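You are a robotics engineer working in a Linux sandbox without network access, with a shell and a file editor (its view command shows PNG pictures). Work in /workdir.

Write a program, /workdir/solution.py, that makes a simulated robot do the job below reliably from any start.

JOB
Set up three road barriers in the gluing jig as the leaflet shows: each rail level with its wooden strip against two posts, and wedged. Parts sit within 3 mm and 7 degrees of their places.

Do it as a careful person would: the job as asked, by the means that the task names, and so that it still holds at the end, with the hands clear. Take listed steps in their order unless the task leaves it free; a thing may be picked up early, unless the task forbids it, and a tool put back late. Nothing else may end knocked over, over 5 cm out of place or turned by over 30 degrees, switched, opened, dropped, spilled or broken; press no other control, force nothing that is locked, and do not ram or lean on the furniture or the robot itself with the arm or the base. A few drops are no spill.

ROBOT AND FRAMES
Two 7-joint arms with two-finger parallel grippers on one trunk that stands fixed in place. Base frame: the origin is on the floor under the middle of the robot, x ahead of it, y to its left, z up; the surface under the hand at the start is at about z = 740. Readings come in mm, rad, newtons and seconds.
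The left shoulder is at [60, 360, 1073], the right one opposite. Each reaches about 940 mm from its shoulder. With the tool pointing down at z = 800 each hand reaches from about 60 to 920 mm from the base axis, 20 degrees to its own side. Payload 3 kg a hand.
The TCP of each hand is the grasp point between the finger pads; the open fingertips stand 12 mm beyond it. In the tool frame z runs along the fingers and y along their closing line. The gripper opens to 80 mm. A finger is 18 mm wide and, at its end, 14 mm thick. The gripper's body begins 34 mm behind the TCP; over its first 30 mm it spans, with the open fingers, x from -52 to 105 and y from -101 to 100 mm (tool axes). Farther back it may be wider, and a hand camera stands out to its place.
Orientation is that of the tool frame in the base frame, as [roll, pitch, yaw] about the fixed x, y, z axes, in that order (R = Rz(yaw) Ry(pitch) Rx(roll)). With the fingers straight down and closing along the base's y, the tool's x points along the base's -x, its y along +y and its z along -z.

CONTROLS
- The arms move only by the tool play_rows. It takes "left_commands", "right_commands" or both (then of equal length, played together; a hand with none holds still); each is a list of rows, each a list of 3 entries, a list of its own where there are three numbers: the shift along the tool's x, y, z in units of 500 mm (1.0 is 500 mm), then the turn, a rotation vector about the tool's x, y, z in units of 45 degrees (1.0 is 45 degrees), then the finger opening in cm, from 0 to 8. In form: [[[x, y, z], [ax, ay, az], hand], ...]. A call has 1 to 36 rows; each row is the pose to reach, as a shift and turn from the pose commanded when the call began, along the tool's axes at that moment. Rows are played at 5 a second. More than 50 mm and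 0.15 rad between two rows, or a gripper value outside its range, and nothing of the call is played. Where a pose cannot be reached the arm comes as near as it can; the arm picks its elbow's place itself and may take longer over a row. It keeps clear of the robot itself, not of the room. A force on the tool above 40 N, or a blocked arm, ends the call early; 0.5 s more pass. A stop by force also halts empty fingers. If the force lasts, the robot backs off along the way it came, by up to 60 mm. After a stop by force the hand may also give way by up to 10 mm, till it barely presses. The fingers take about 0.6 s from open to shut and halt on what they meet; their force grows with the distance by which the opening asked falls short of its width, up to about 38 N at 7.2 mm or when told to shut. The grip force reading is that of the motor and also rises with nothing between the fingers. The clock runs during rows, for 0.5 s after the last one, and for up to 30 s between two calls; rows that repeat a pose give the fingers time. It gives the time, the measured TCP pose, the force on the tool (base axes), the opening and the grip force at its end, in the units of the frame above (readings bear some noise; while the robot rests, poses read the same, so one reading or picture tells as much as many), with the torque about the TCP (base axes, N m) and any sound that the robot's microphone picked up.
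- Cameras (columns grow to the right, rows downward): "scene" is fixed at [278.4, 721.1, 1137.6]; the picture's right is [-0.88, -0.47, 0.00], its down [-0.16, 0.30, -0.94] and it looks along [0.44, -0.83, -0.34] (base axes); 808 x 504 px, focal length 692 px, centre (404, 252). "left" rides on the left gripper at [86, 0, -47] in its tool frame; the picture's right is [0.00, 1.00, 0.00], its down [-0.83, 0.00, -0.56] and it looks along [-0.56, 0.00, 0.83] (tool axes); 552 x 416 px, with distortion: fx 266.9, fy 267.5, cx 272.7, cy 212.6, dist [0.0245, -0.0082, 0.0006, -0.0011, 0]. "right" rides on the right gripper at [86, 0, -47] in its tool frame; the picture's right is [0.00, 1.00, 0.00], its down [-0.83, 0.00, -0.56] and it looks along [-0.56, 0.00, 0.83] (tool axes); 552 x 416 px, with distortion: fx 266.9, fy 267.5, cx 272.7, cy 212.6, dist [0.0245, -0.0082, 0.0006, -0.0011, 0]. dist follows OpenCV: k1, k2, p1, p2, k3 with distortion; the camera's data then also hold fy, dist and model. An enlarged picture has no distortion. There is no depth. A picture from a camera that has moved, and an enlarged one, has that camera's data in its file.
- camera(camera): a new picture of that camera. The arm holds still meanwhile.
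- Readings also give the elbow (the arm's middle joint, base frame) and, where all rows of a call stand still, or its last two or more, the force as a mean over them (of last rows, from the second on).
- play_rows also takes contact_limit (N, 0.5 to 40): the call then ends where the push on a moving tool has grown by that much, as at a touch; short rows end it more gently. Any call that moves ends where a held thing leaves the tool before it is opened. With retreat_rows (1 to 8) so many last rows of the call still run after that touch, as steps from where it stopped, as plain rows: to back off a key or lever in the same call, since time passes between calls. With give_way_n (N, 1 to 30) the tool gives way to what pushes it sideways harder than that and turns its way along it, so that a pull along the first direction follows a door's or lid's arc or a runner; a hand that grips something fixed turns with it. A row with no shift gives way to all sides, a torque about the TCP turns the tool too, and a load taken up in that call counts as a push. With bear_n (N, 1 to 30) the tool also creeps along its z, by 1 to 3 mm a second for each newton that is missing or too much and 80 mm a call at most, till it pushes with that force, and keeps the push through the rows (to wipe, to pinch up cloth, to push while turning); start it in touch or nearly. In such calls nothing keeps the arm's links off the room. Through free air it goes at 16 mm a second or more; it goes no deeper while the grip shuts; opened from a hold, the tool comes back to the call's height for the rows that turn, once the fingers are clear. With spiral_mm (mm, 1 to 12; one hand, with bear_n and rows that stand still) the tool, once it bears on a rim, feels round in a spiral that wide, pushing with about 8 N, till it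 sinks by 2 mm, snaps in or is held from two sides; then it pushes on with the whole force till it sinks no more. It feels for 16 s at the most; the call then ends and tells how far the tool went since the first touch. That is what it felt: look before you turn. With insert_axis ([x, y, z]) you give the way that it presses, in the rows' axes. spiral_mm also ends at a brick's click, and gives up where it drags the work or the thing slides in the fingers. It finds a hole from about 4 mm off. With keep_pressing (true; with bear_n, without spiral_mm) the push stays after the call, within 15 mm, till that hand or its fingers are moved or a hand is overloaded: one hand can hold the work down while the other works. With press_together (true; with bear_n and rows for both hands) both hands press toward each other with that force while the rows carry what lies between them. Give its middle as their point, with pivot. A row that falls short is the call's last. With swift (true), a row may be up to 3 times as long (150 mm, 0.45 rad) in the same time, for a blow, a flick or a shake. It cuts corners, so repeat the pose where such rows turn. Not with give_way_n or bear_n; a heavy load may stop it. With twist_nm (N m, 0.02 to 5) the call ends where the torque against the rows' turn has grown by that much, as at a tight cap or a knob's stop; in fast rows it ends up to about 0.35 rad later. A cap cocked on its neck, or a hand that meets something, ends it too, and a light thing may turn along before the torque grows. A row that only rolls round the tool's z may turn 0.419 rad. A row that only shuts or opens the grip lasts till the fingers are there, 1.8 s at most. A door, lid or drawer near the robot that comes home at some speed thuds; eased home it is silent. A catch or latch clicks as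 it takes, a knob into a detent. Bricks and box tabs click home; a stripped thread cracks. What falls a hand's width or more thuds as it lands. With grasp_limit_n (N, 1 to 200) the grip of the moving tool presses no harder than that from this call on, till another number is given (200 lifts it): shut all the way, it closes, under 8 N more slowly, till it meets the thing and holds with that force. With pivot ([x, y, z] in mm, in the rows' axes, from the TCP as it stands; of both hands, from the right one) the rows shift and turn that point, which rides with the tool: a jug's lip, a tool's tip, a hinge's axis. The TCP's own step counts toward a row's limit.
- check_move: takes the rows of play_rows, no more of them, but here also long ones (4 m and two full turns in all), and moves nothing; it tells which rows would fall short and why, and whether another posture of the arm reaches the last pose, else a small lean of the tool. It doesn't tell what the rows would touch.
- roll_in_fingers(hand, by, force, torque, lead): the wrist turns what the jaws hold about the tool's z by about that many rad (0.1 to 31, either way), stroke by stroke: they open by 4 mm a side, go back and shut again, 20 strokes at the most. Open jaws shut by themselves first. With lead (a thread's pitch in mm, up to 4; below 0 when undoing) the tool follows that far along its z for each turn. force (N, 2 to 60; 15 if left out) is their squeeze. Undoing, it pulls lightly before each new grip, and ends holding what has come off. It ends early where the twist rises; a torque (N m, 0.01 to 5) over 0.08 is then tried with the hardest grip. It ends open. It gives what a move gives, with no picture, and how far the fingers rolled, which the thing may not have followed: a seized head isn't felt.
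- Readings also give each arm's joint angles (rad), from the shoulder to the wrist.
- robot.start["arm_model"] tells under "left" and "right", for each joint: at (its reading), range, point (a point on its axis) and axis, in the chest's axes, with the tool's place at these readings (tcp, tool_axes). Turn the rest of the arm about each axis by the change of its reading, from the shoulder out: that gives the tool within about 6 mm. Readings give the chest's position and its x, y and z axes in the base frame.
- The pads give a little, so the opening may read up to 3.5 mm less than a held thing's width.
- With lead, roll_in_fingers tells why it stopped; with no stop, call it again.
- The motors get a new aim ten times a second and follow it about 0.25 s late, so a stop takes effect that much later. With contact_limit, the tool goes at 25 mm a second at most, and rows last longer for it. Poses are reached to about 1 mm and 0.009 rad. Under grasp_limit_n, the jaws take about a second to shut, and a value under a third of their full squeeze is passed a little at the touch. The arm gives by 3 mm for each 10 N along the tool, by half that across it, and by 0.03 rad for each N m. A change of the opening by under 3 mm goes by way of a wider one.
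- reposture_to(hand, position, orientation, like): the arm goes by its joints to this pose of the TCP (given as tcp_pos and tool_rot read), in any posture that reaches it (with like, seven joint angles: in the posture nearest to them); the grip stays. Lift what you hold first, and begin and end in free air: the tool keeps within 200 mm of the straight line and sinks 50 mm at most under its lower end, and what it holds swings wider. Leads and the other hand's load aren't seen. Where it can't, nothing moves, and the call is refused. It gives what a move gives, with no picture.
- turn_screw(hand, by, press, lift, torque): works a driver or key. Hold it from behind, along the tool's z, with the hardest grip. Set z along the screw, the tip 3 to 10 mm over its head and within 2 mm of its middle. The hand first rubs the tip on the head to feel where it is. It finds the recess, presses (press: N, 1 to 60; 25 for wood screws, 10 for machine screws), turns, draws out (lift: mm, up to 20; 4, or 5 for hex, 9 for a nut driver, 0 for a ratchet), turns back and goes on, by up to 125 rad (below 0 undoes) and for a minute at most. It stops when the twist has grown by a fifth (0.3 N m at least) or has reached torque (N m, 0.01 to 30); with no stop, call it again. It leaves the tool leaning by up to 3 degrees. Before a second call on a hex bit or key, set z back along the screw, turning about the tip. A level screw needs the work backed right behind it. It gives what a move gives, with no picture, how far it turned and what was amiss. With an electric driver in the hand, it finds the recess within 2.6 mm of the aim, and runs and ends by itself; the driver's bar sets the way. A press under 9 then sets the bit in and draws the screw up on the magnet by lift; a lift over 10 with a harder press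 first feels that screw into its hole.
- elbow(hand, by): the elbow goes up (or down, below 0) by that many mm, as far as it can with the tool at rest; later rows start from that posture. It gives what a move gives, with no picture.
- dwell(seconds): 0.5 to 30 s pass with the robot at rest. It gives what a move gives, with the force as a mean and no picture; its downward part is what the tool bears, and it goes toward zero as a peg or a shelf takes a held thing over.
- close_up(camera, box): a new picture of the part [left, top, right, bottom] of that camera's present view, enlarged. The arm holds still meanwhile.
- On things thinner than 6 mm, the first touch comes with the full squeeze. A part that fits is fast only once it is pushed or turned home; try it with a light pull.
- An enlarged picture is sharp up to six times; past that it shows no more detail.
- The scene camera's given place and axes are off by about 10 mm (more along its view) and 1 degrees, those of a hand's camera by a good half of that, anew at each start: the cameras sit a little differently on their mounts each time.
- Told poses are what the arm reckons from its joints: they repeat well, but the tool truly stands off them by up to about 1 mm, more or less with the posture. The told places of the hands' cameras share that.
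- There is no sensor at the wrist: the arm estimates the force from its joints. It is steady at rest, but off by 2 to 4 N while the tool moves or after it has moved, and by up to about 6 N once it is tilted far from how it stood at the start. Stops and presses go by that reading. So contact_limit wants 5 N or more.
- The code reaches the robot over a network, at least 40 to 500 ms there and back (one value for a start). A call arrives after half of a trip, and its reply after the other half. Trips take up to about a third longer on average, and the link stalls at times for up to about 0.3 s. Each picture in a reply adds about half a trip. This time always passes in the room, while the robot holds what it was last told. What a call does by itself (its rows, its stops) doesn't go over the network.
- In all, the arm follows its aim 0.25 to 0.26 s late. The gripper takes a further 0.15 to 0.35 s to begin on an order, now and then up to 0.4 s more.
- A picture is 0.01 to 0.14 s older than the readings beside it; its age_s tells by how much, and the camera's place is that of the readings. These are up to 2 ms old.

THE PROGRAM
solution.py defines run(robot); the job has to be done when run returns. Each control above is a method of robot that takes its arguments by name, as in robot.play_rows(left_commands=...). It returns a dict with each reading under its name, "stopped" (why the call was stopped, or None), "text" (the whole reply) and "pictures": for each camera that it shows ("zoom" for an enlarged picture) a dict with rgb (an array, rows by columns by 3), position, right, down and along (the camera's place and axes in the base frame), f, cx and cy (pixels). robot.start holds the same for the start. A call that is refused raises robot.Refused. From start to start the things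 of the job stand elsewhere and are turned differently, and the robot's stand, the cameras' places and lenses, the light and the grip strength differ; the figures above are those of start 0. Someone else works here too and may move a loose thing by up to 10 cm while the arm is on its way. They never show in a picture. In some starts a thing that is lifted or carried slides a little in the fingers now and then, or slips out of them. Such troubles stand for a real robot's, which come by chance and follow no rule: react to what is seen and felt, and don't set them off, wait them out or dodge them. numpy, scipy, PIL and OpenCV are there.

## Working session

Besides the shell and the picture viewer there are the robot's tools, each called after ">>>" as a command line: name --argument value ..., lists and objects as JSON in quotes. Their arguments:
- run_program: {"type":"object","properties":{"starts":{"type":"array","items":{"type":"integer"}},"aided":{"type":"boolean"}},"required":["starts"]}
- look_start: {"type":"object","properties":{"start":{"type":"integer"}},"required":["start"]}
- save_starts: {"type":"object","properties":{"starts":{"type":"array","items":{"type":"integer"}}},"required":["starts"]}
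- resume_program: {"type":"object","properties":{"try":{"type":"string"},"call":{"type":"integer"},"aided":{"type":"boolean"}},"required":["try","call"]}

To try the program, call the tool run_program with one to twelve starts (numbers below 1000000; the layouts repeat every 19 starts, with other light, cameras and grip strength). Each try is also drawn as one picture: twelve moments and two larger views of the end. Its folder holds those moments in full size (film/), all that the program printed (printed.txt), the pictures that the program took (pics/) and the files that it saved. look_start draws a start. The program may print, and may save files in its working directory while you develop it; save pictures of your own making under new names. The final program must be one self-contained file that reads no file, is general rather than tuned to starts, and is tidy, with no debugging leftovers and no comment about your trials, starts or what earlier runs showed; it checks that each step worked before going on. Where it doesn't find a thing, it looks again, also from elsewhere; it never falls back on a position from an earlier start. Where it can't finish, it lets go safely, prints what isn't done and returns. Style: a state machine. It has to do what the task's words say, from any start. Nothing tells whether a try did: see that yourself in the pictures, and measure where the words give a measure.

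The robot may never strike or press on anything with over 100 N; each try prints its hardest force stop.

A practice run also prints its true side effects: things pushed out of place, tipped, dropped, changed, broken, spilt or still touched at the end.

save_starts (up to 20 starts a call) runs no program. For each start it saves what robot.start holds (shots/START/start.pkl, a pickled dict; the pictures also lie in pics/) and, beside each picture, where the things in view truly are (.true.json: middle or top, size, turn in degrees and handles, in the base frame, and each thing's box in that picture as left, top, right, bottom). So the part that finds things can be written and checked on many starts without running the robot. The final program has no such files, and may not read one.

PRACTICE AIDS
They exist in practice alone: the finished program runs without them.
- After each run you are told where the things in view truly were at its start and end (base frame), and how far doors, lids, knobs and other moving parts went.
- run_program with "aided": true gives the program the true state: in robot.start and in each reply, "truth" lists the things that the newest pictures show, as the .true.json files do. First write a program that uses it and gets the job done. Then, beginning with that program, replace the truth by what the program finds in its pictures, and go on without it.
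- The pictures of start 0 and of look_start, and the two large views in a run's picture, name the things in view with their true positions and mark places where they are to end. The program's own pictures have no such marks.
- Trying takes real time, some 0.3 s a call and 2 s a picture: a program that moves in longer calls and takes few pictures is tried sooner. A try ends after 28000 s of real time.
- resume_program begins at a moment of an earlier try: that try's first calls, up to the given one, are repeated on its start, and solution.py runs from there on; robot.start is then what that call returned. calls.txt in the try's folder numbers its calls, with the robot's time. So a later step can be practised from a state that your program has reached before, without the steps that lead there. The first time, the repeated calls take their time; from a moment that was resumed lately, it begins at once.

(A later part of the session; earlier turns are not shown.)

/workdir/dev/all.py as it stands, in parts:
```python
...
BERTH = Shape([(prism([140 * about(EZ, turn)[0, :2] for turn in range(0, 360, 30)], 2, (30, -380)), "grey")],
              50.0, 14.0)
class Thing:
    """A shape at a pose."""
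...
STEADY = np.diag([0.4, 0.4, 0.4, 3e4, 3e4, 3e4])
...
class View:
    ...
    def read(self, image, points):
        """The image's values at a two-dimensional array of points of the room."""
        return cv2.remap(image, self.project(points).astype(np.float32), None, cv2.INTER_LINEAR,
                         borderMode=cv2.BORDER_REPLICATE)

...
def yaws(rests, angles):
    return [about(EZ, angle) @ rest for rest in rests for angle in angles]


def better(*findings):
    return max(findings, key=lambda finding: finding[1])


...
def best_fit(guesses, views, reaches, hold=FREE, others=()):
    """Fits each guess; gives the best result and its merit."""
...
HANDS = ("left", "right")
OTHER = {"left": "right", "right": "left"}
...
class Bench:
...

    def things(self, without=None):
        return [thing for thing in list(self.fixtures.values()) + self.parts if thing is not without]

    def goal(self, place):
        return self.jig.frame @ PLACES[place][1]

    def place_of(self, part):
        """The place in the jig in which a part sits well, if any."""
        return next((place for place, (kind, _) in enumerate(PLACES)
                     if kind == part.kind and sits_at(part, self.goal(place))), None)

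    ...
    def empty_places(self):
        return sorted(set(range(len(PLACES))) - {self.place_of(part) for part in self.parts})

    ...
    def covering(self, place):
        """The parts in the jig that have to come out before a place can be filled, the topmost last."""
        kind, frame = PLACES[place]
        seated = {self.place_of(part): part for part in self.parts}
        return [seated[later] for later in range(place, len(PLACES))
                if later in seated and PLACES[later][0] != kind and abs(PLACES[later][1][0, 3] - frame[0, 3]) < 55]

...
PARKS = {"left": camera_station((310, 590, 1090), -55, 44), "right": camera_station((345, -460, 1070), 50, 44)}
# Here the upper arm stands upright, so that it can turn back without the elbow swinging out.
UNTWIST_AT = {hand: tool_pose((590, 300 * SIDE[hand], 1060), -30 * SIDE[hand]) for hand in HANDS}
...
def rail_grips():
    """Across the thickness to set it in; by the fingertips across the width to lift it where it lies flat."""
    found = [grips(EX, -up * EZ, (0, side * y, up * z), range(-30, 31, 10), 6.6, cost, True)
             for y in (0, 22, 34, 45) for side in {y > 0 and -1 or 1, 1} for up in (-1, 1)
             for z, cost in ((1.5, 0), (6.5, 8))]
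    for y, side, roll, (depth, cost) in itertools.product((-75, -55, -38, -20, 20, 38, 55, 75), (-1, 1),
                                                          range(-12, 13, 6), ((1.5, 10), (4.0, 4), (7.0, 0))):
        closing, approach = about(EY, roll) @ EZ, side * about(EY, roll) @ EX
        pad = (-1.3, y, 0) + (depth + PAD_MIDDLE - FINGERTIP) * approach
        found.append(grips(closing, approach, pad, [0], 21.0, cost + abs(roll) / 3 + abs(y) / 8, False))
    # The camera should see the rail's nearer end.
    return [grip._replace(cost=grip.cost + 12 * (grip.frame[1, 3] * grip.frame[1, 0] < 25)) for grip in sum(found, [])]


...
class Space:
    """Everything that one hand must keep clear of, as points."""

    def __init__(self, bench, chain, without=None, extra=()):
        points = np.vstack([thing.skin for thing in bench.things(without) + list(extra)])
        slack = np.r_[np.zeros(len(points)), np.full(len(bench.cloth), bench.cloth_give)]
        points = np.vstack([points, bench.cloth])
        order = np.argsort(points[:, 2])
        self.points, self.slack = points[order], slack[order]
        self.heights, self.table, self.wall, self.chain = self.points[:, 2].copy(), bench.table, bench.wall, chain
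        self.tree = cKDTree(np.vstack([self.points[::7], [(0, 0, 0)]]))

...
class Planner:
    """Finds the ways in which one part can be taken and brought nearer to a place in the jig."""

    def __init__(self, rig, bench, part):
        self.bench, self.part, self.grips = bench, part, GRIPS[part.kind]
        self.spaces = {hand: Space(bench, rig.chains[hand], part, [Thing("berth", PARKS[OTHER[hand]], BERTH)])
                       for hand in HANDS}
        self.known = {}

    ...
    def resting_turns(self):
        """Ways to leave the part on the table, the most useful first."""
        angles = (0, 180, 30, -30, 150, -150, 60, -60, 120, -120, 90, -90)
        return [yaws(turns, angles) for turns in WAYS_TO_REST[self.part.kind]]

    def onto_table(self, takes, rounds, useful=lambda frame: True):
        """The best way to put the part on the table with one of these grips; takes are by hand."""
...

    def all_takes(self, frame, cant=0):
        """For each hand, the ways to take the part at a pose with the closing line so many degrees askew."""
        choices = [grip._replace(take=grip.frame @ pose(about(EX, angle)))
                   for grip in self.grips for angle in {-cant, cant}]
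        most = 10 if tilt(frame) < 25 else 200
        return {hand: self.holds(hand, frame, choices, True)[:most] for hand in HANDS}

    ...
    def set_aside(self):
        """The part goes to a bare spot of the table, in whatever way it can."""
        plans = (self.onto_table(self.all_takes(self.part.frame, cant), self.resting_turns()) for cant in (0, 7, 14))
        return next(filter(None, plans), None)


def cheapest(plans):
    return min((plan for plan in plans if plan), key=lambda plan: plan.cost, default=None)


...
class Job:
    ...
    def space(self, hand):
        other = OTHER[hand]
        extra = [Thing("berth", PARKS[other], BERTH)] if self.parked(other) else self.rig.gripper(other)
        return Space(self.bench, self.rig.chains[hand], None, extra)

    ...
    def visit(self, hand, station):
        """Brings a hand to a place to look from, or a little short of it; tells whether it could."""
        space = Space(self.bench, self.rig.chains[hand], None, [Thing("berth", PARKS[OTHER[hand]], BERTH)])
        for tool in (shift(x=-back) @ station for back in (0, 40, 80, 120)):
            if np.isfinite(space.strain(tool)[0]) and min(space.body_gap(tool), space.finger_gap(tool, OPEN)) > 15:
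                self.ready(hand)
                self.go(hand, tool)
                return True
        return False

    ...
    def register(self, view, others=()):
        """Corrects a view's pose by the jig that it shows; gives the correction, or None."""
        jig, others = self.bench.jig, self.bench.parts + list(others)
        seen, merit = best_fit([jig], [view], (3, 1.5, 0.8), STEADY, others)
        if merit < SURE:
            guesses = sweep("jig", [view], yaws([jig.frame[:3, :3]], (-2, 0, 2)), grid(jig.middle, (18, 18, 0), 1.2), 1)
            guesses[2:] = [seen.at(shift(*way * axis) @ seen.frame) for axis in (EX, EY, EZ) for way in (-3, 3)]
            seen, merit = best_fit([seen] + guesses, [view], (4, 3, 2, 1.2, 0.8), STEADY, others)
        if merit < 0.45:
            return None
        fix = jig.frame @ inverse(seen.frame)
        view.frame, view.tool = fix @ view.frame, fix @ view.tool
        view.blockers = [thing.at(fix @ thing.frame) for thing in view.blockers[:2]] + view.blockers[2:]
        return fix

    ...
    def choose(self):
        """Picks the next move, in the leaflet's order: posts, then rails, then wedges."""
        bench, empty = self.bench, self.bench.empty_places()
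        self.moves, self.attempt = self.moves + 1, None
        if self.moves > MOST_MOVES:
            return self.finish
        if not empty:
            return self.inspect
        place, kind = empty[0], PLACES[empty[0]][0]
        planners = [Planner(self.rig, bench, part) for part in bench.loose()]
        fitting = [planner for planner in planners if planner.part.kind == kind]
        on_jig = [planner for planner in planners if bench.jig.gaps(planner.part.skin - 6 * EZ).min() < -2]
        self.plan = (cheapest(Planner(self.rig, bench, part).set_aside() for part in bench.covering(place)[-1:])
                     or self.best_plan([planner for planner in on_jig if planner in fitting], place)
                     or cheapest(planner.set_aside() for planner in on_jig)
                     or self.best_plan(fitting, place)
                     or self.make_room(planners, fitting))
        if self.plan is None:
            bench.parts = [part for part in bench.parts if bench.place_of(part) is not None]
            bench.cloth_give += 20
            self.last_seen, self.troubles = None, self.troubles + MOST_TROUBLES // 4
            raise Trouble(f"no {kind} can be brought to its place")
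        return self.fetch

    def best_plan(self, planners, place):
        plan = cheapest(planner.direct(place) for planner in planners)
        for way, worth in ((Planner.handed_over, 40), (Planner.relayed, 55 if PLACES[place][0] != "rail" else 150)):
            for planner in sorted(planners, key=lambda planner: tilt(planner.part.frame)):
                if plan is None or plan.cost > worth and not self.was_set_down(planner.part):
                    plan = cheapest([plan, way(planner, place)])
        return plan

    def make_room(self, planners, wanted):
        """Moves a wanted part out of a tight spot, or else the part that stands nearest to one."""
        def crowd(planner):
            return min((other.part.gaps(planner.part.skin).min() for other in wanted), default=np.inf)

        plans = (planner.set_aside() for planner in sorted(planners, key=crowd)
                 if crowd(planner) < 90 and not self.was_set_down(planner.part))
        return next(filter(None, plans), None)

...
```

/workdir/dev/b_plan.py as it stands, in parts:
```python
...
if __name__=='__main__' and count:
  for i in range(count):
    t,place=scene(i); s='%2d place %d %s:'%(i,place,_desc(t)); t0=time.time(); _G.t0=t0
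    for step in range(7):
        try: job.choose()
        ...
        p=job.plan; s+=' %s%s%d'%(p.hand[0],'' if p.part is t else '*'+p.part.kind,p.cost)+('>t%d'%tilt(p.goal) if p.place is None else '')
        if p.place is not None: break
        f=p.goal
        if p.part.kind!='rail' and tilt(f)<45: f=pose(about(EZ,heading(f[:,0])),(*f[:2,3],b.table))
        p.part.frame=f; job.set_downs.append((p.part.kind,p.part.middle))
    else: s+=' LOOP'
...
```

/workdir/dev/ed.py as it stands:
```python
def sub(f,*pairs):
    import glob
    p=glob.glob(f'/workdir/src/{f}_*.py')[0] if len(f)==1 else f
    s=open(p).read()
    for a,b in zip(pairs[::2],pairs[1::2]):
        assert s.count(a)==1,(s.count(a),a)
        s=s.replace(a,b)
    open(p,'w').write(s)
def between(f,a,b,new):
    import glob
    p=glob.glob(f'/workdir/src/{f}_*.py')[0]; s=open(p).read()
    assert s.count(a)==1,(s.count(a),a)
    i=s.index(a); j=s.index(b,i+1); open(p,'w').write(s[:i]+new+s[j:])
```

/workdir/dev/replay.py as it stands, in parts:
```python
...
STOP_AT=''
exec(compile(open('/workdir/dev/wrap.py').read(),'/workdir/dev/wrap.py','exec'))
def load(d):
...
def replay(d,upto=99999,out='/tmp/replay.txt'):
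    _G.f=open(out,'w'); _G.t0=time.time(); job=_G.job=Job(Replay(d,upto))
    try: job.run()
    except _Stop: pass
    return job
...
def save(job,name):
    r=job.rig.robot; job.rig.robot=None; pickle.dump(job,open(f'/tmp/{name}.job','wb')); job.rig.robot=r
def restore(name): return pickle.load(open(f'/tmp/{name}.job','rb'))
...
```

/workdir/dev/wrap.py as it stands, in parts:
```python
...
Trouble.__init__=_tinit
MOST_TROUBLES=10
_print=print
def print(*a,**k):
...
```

```bash
cd /workdir; export OMP_NUM_THREADS=1; python3 - <<'EOF'
exec(open('/workdir/dev/ed.py').read())
sub('h','''            seen, merit = best_fit([seen] + guesses, [view], (4, 3, 2, 1.2, 0.8), STEADY, others)
''','''            seen, merit = best_fit([seen] + guesses, [view], (4, 2.5, 1.2, 0.8), STEADY, others)
            seen, merit = better((seen, merit), best_fit([seen], [view], (5, 3, 2, 1, 0.8), STEADY, others))
''',
'''                     or self.best_plan(fitting, place)
''','''                     or cheapest(self.dig_out(planner.part) for planner in on_jig)
                     or self.best_plan(fitting, place)
''',
'''    def make_room(self''','''    def dig_out(self, stray):
        """Where seated parts keep the fingers from a stray part on the jig, takes out the topmost of them."""
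        bench = self.bench

        def freed_by(parts):
            return any(Planner(self.rig, bench, stray, parts).all_takes(stray.frame, (0, 7, 14)).values())

        needed = sorted((part for part in bench.parts if bench.place_of(part) is not None), key=bench.place_of)
        if not freed_by(needed):
            return None
        for part in list(needed):
            rest = [other for other in needed if other is not part]
            if not any(part in bench.covering(bench.place_of(other)) for other in rest) and freed_by(rest):
                needed = rest
        return cheapest(Planner(self.rig, bench, part).set_aside() for part in needed[-1:])

    def make_room(self''',
'Space(self.bench, self.rig.chains[hand], None, extra)','Space(self.bench, self.rig.chains[hand], extra)',
'Space(self.bench, self.rig.chains[hand], None, [Thing','Space(self.bench, self.rig.chains[hand], [Thing')
sub('f','''    def things(self, without=None):
        return [thing for thing in list(self.fixtures.values()) + self.parts if thing is not without]''',
'''    def things(self, *without):
        return [thing for thing in list(self.fixtures.values()) + self.parts if thing not in without]''')
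sub('g','chain, without=None, extra=()):','chain, extra, without=()):','bench.things(without) + list(extra)','bench.things(*without) + extra',
'def __init__(self, rig, bench, part):','def __init__(self, rig, bench, part, without=()):',
'''        self.spaces = {hand: Space(bench, rig.chains[hand], part, [Thing("berth", PARKS[OTHER[hand]], BERTH)])
                       for hand in HANDS}''','''        self.spaces = {hand: Space(bench, rig.chains[hand], [BERTHS[OTHER[hand]]], [part, *without]) for hand in HANDS}''',
'''# Here the upper arm''','''BERTHS = {hand: Thing("berth", PARKS[hand], BERTH) for hand in HANDS}
# Here the upper arm''',
'def all_takes(self, frame, cant=0):','def all_takes(self, frame, cants=(0,)):','for grip in self.grips for angle in {-cant, cant}]','for grip in self.grips for cant in cants for angle in {-cant, cant}]',
'''        plans = (self.onto_table(self.all_takes(self.part.frame, cant), self.resting_turns()) for cant in (0, 7, 14))
''','''        rounds = self.resting_turns() + [yaws([self.part.frame[:3, :3]], range(0, 360, 30))]
        plans = (self.onto_table(self.all_takes(self.part.frame, [cant]), rounds) for cant in (0, 7, 14))
''')
sub('h','[Thing("berth", PARKS[other], BERTH)]','[BERTHS[other]]','[Thing("berth", PARKS[OTHER[hand]], BERTH)]','[BERTHS[OTHER[hand]]]')
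sub('/workdir/dev/b_plan.py','for i in range(count):','for i in eval(os.environ.get("ONLY","range(count)")):','range(7)','range(16)',
'if p.place is not None: break','''if p.place is not None:
            p.part.frame=b.goal(p.place)
            if len(b.empty_places())<12-place: break
            continue''',
'''        p.part.frame=f;''','''        elif np.allclose(f[2,:3],p.part.frame[2,:3]) or p.part.kind=='rail' and abs(f[2,2])>.9:
            s+='='
        p.part.frame=f;''')
EOF
( ONLY=4,6,8,10,12,13,17,22,24,25 timeout 560 python3 dev/b_plan.py s22 wedge 3 40 j > /tmp/A.txt 2>&1 & (ONLY=10,11,17,19,22,25 timeout 250 python3 dev/b_plan.py s22 post 3 40 j > /tmp/B.txt 2>&1 ; ONLY=8,14,25,26,38,39 timeout 310 python3 dev/b_plan.py s22 rail 3 40 j > /tmp/C.txt 2>&1); wait); cat /tmp/[ABC].txt | sed -E 's/ +/ /g'
```

```text
 4 place 9 wedge [564.7 4.7 769.6] tilt 89.2 yaw 8.1: r*rail37>t0= r64>t90 r*rail2 l69>t0 r5 45s
 6 place 9 wedge [627.4 -39.3 778.2] tilt 125.1 yaw -268.0: r*rail37>t0= l60>t90 r*rail2 r70>t0 r4 84s
 8 place 11 wedge [693.7 -29.7 779. ] tilt 101.5 yaw -168.6: l*wedge43>t0 r*rail38>t0= l59>t90 r*rail3 l*wedge3 l66>t0 l3 127s
10 place 11 wedge [ 605.6 -162.9 773. ] tilt 69.5 yaw -225.1: l60>t69= r11 8s
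12 place 10 wedge [676.2 -95.8 767.1] tilt 96.9 yaw -239.0: DEAD 15s
13 place 11 wedge [604.4 -97.9 765. ] tilt 90.3 yaw -184.1: l*wedge38>t0 l*rail37>t0= l69>t90 l*rail2 l*wedge3 l71>t0 l4 207s
10 place 5 post [ 603.8 -159.2 773.3] tilt 103.0 yaw 1.0: l*post37>t0 r67>t102= l*post2 r65>t14 l2 25s
11 place 5 post [ 549.4 -160.2 768.8] tilt 120.7 yaw 14.5: l*post37>t0 r*post37>t0 l*post37>t0 l*post42>t0 r*post2 r*post37>t0 r*post2 r*post37>t0 r*post2 r*post37>t0 r*post2 r*post37>t0 r*post2 r*post37>t0 r*post2 r*post37>t0 LOOP 168s
17 place 1 post [650.9 -95.3 774.4] tilt 122.7 yaw -80.5: r*post37>t0 r78>t103 r*post2 r61>t14 r2 14s
19 place 5 post [669.5 -75.4 774. ] tilt 117.0 yaw -53.5: r*post37>t0 r93>t103 r*post2 r64>t14 r2 27s
22 place 5 post [728.2 -35.1 775.5] tilt 126.0 yaw -43.2: l71>t126= DEAD 2s
 8 place 8 rail [689.5 -59.9 784.6] tilt 126.2 yaw -9.8: r*rail59>t0= r93>t126= r*rail2 r46 87s
14 place 6 rail [770. 11.5 758.5] tilt 70.5 yaw 12.9: l61>t70= l37 15s
25 place 8 rail [ 617.2 -126.7 765.8] tilt 55.8 yaw 4.8: DEAD 43s
```

```bash
cd /workdir; export OMP_NUM_THREADS=1; ONLY=4 python3 -m cProfile -o /tmp/p.prof dev/b_plan.py s22 wedge 3 40 j; python3 -c "
import pstats; pstats.Stats('/tmp/p.prof').sort_stats('cumtime').print_stats(24)" | grep -E 'all.py|b_plan' | awk '{print $1,$4,$6}'
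```

```text
1 1.386 dev/b_plan.py:1(<module>)
1 1.325 /workdir/dev/all.py:1(<module>)
12 0.537 /workdir/dev/all.py:124(__init__)
12 0.273 /workdir/dev/all.py:143(_sample_edges)
288 0.207 /workdir/dev/all.py:138(gaps)
133 0.172 /workdir/dev/all.py:103(skin)Traceback (most recent call last):
  File "<frozen runpy>", line 203, in _run_module_as_main
  File "<frozen runpy>", line 88, in _run_code
    main()
    ~~~~^^
    runctx(code, globs, None, options.outfile, options.sort)
    ~~~~~~^^^^^^^^^^^^^^^^^^^^^^^^^^^^^^^^^^^^^^^^^^^^^^^^^^
    return _pyprofile._Utils(Profile).runctx(statement, globals, locals,
           ~~~~~~~~~~~~~~~~~~~~~~~~~~~~~~~~~^^^^^^^^^^^^^^^^^^^^^^^^^^^^
                                             filename, sort)
                                             ^^^^^^^^^^^^^^^
    prof.runctx(statement, globals, locals)
    ~~~~~~~~~~~^^^^^^^^^^^^^^^^^^^^^^^^^^^^
    exec(cmd, globals, locals)
    ~~~~^^^^^^^^^^^^^^^^^^^^^^
  File "dev/b_plan.py", line 4, in <module>
    job=restore(name); b=job.bench
  File "<string>", line 31, in restore
```

```bash
cd /workdir; export OMP_NUM_THREADS=1; cat > /tmp/prof.py <<'EOF'
import cProfile,pstats,sys
sys.argv=sys.argv[1:]; _pr=cProfile.Profile(); _pr.enable(); exec(open(sys.argv[0]).read()); _pr.disable(); pstats.Stats(_pr).sort_stats('cumtime').print_stats(30)
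EOF
ONLY=4 python3 /tmp/prof.py dev/b_plan.py s22 wedge 3 40 j | grep -E 'all.py' | awk '{print $1,$4,$6}'
```

```text
Traceback (most recent call last):
  File "/tmp/prof.py", line 2, in <module>
    sys.argv=sys.argv[1:]; _pr=cProfile.Profile(); _pr.enable(); exec(open(sys.argv[0]).read()); _pr.disable(); pstats.Stats(_pr).sort_stats('cumtime').print_stats(30)
                                                                 ~~~~^^^^^^^^^^^^^^^^^^^^^^^^^^
  File "<string>", line 33, in <module>
TypeError: 'int' object is not iterable
```

```bash
cd /workdir; export OMP_NUM_THREADS=1; ONLY=4, python3 /tmp/prof.py dev/b_plan.py s22 wedge 3 40 j | grep -E 'all.py' | awk '{print $1,$4,$6}'
```

```text
5 61.817 /workdir/dev/all.py:1897(choose)
1300/279 59.146 /workdir/dev/all.py:1546(cheapest)
1825/406 59.145 /workdir/dev/all.py:1547(<genexpr>)
2592 57.040 /workdir/dev/all.py:1423(holds)
17 55.413 /workdir/dev/all.py:1521(all_takes)
5 48.663 /workdir/dev/all.py:1912(<genexpr>)
1 48.663 /workdir/dev/all.py:1930(dig_out)
10 47.282 /workdir/dev/all.py:1934(freed_by)
10207 46.338 /workdir/dev/all.py:1380(crowding)
45945 43.981 /workdir/dev/all.py:1349(gap)
43594 27.113 /workdir/dev/all.py:347(gaps)
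17869 24.362 /workdir/dev/all.py:1359(finger_gap)
53607 24.262 /workdir/dev/all.py:1360(<genexpr>)
10207 21.851 /workdir/dev/all.py:1363(body_gap)
43882 19.868 /workdir/dev/all.py:138(gaps)
380 10.207 /workdir/dev/all.py:1366(strain)
106 8.962 /workdir/dev/all.py:760(solve)
3 8.797 /workdir/dev/all.py:1539(set_aside)
8 8.793 /workdir/dev/all.py:1542(<genexpr>)
7 7.530 /workdir/dev/all.py:1911(<genexpr>)
2438 5.785 /workdir/dev/all.py:748(forward)
```

```bash
cd /workdir; export OMP_NUM_THREADS=1; 
( timeout 560 python3 dev/b_plan.py s19 rail 4 60 > /tmp/A.txt 2>&1 & (timeout 180 python3 dev/b_plan.py s19 post 4 40 > /tmp/B.txt 2>&1 ; timeout 140 python3 dev/b_plan.py s19 wedge 4 40 > /tmp/C.txt 2>&1; timeout 240 python3 dev/b_plan.py s22 rail 5 40 > /tmp/D.txt 2>&1); wait); wc -l /tmp/[ABCD].txt; cat /tmp/[ABCD].txt | sed -E 's/ +/ /g' | grep -E 'DEAD|LOOP|\*|>.*>.*>|Error|='
```

```text
   5 /tmp/A.txt
   5 /tmp/B.txt
   5 /tmp/C.txt
  23 /tmp/D.txt
  38 total
 job=restore(name); b=job.bench
TypeError: Grip.__new__() missing 1 required positional argument: 'firm'
 job=restore(name); b=job.bench
TypeError: Grip.__new__() missing 1 required positional argument: 'firm'
 job=restore(name); b=job.bench
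TypeError: Grip.__new__() missing 1 required positional argument: 'firm'
 0 place 7 rail [ 677.6 -395.6 751. ] tilt 90.0 yaw -178.7: DEAD 10s
12 place 6 rail [519.1 -86. 743. ] tilt 90.0 yaw -6.1: DEAD 8s
```

```bash
cd /workdir; export OMP_NUM_THREADS=1; python3 - <<'EOF'
exec(open('/workdir/dev/ed.py').read())
sub('g','''itertools.product((-75, -55, -38, -20, 20, 38, 55, 75), (-1, 1),''','''itertools.product((-98, -75, -55, -38, -20, 20, 38, 55, 75, 98), (-1, 1),''')
sub('/workdir/dev/wrap.py','MOST_TROUBLES=10\n','','>1700','>3000')
EOF
SRC=/workdir/dev/src_v5 python3 -c "
exec(open('/workdir/dev/replay.py').read()); j=restore('s19'); j.plan=None; j.load=None; save(j,'s19')"
( timeout 560 python3 dev/b_plan.py s19 rail 4 60 > /tmp/A.txt 2>&1 & (timeout 280 python3 dev/b_plan.py s19 post 4 60 > /tmp/B.txt 2>&1 ; timeout 280 python3 dev/b_plan.py s19 wedge 4 60 > /tmp/C.txt 2>&1); wait); wc -l /tmp/[ABC].txt; cat /tmp/[ABC].txt | sed -E 's/ +/ /g' | grep -E 'DEAD|LOOP|\*|>.*>.*>|Error|='
```

```text
   60 /tmp/A.txt
   55 /tmp/B.txt
   58 /tmp/C.txt
  173 total
 2 place 6 rail [ 477.3 -310.3 742.3] tilt 90.0 yaw -80.0: r72>t90= l52 5s
 6 place 6 rail [ 562.6 -268.1 742.3] tilt 90.0 yaw -80.8: r72>t90= l52 6s
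 7 place 8 rail [ 452. -383.6 742.3] tilt 90.0 yaw -77.7: r61>t90= r39 7s
30 place 6 rail [ 440.1 -451.7 742.3] tilt 90.0 yaw -111.4: r77>t90= l52 5s
32 place 6 rail [ 553. -401. 742.3] tilt 90.0 yaw -31.6: r52>t90= l41 5s
39 place 6 rail [ 510.2 -280.6 742.3] tilt 90.0 yaw -265.6: r51>t90= l41 9s
45 place 6 rail [ 511. -485.7 742.3] tilt 90.0 yaw -143.9: r72>t90= l52 9s
47 place 6 rail [ 444.3 -293.9 742.3] tilt 90.0 yaw -266.3: r57>t90= l41 9s
49 place 6 rail [ 447.5 -472.3 742.3] tilt 90.0 yaw -102.1: r51>t90= l41 10s
 2 place 0 post [ 477.3 -310.3 751.3] tilt 112.0 yaw -260.0: r58>t112= l68>t29 r3 6s
 4 place 4 post [ 712.8 -385.6 759.3] tilt 112.0 yaw 74.9: r58>t112= l68>t29 r3 7s
 5 place 5 post [710.4 107.7 759.3] tilt 112.0 yaw -71.0: l64>t112= r68>t29 r2 9s
 8 place 3 post [823.3 244.7 762.4] tilt 103.5 yaw 35.9: l52>t103= r74>t14 r3 8s
12 place 5 post [734.4 156.8 759.3] tilt 112.0 yaw -257.8: l64>t112= r68>t29 r2 8s
14 place 0 post [713.7 215.9 759.3] tilt 112.0 yaw -190.0: l59>t112= r68>t29 r2 12s
21 place 5 post [773.3 111.3 762.4] tilt 103.5 yaw -76.3: l57>t103= r74>t14 l2 6s
27 place 4 post [559.8 -94.2 751.3] tilt 112.0 yaw -62.1: r58>t112= l75>t29 r2 9s
30 place 1 post [ 440.1 -451.7 751.3] tilt 112.0 yaw 68.6: r58>t112= l68>t29 r12 6s
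 2 place 9 wedge [ 477.3 -310.3 751. ] tilt 90.0 yaw -80.0: r50>t90= l70>t0 r3 7s
 4 place 11 wedge [ 712.8 -385.6 759. ] tilt 90.0 yaw -105.1: r50>t90= l79>t0 l3 7s
 6 place 9 wedge [ 615.4 -302.2 743.6] tilt 84.0 yaw -115.4: r68>t84= l59>t0 r6 7s
16 place 10 wedge [588.7 -63.9 743.6] tilt 84.0 yaw -175.2: r44>t84= l64>t0 r3 12s
25 place 10 wedge [828.9 286.9 751. ] tilt 90.0 yaw -114.6: l59>t90= r81>t0 r3 6s
26 place 10 wedge [607.3 -50.4 746. ] tilt 90.0 yaw -262.2: r65>t90= l64>t0 r3 8s
33 place 9 wedge [ 598. -172.7 751. ] tilt 90.0 yaw 3.7: r61>t90= r68>t0 r3 6s
36 place 11 wedge [ 647.5 -348.8 754. ] tilt 90.0 yaw -266.4: r44>t90= l70>t0 l4 9s
39 place 9 wedge [599.6 -77.4 743.6] tilt 84.0 yaw -168.2: r48>t84= l64>t0 r3 11s
43 place 11 wedge [573.9 -42.4 743.6] tilt 84.0 yaw -192.7: l43>t84= r72>t0 r6 13s
46 place 9 wedge [813.2 288.1 751. ] tilt 90.0 yaw -235.4: l51>t90= r81>t0 r3 6s
50 place 11 wedge [756.7 132.7 754. ] tilt 90.0 yaw -40.2: l47>t90= r66>t0 r3 11s
57 place 11 wedge [758.7 58.4 759. ] tilt 90.0 yaw -96.0: l56>t90= r81>t0 r3 6s
```

```bash
cd /workdir; ls; ls dev; wc -l src/*.py; awk 'length>120 {print FILENAME": "FNR}' src/*.py; cat dev/build.sh
```

```text
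data
dev
pics
runs
shots
solution.py
src
start0
all.py
b_load.py
b_plan.py
ba.py
brief.sh
build.sh
calls.py
ed.py
fitjig.py
fitparts.py
harvest.py
lib.py
mont.py
pics.py
replay.py
shape2.py
shapefit.py
src_v1
src_v2
src_v3
src_v4
src_v5
states.sh
wrap.py
xlib.py
   190 src/a_geom.py
   186 src/b_models.py
   321 src/c_vision.py
    97 src/d_arms.py
   182 src/e_rig.py
   272 src/f_bench.py
   301 src/g_plan.py
   628 src/h_job.py
  2177 total
#!/bin/bash
# dev/build.sh            -> clean solution.py ;  dev/build.sh dev [STOP_AT] -> with logging harness
cd /workdir
if [ "$1" = dev ]; then (cat src/*.py; echo; echo "STOP_AT='$2'"; cat dev/wrap.py) > solution.py; else cat src/*.py > solution.py; fi
python3 -m py_compile solution.py && rm -rf __pycache__
```

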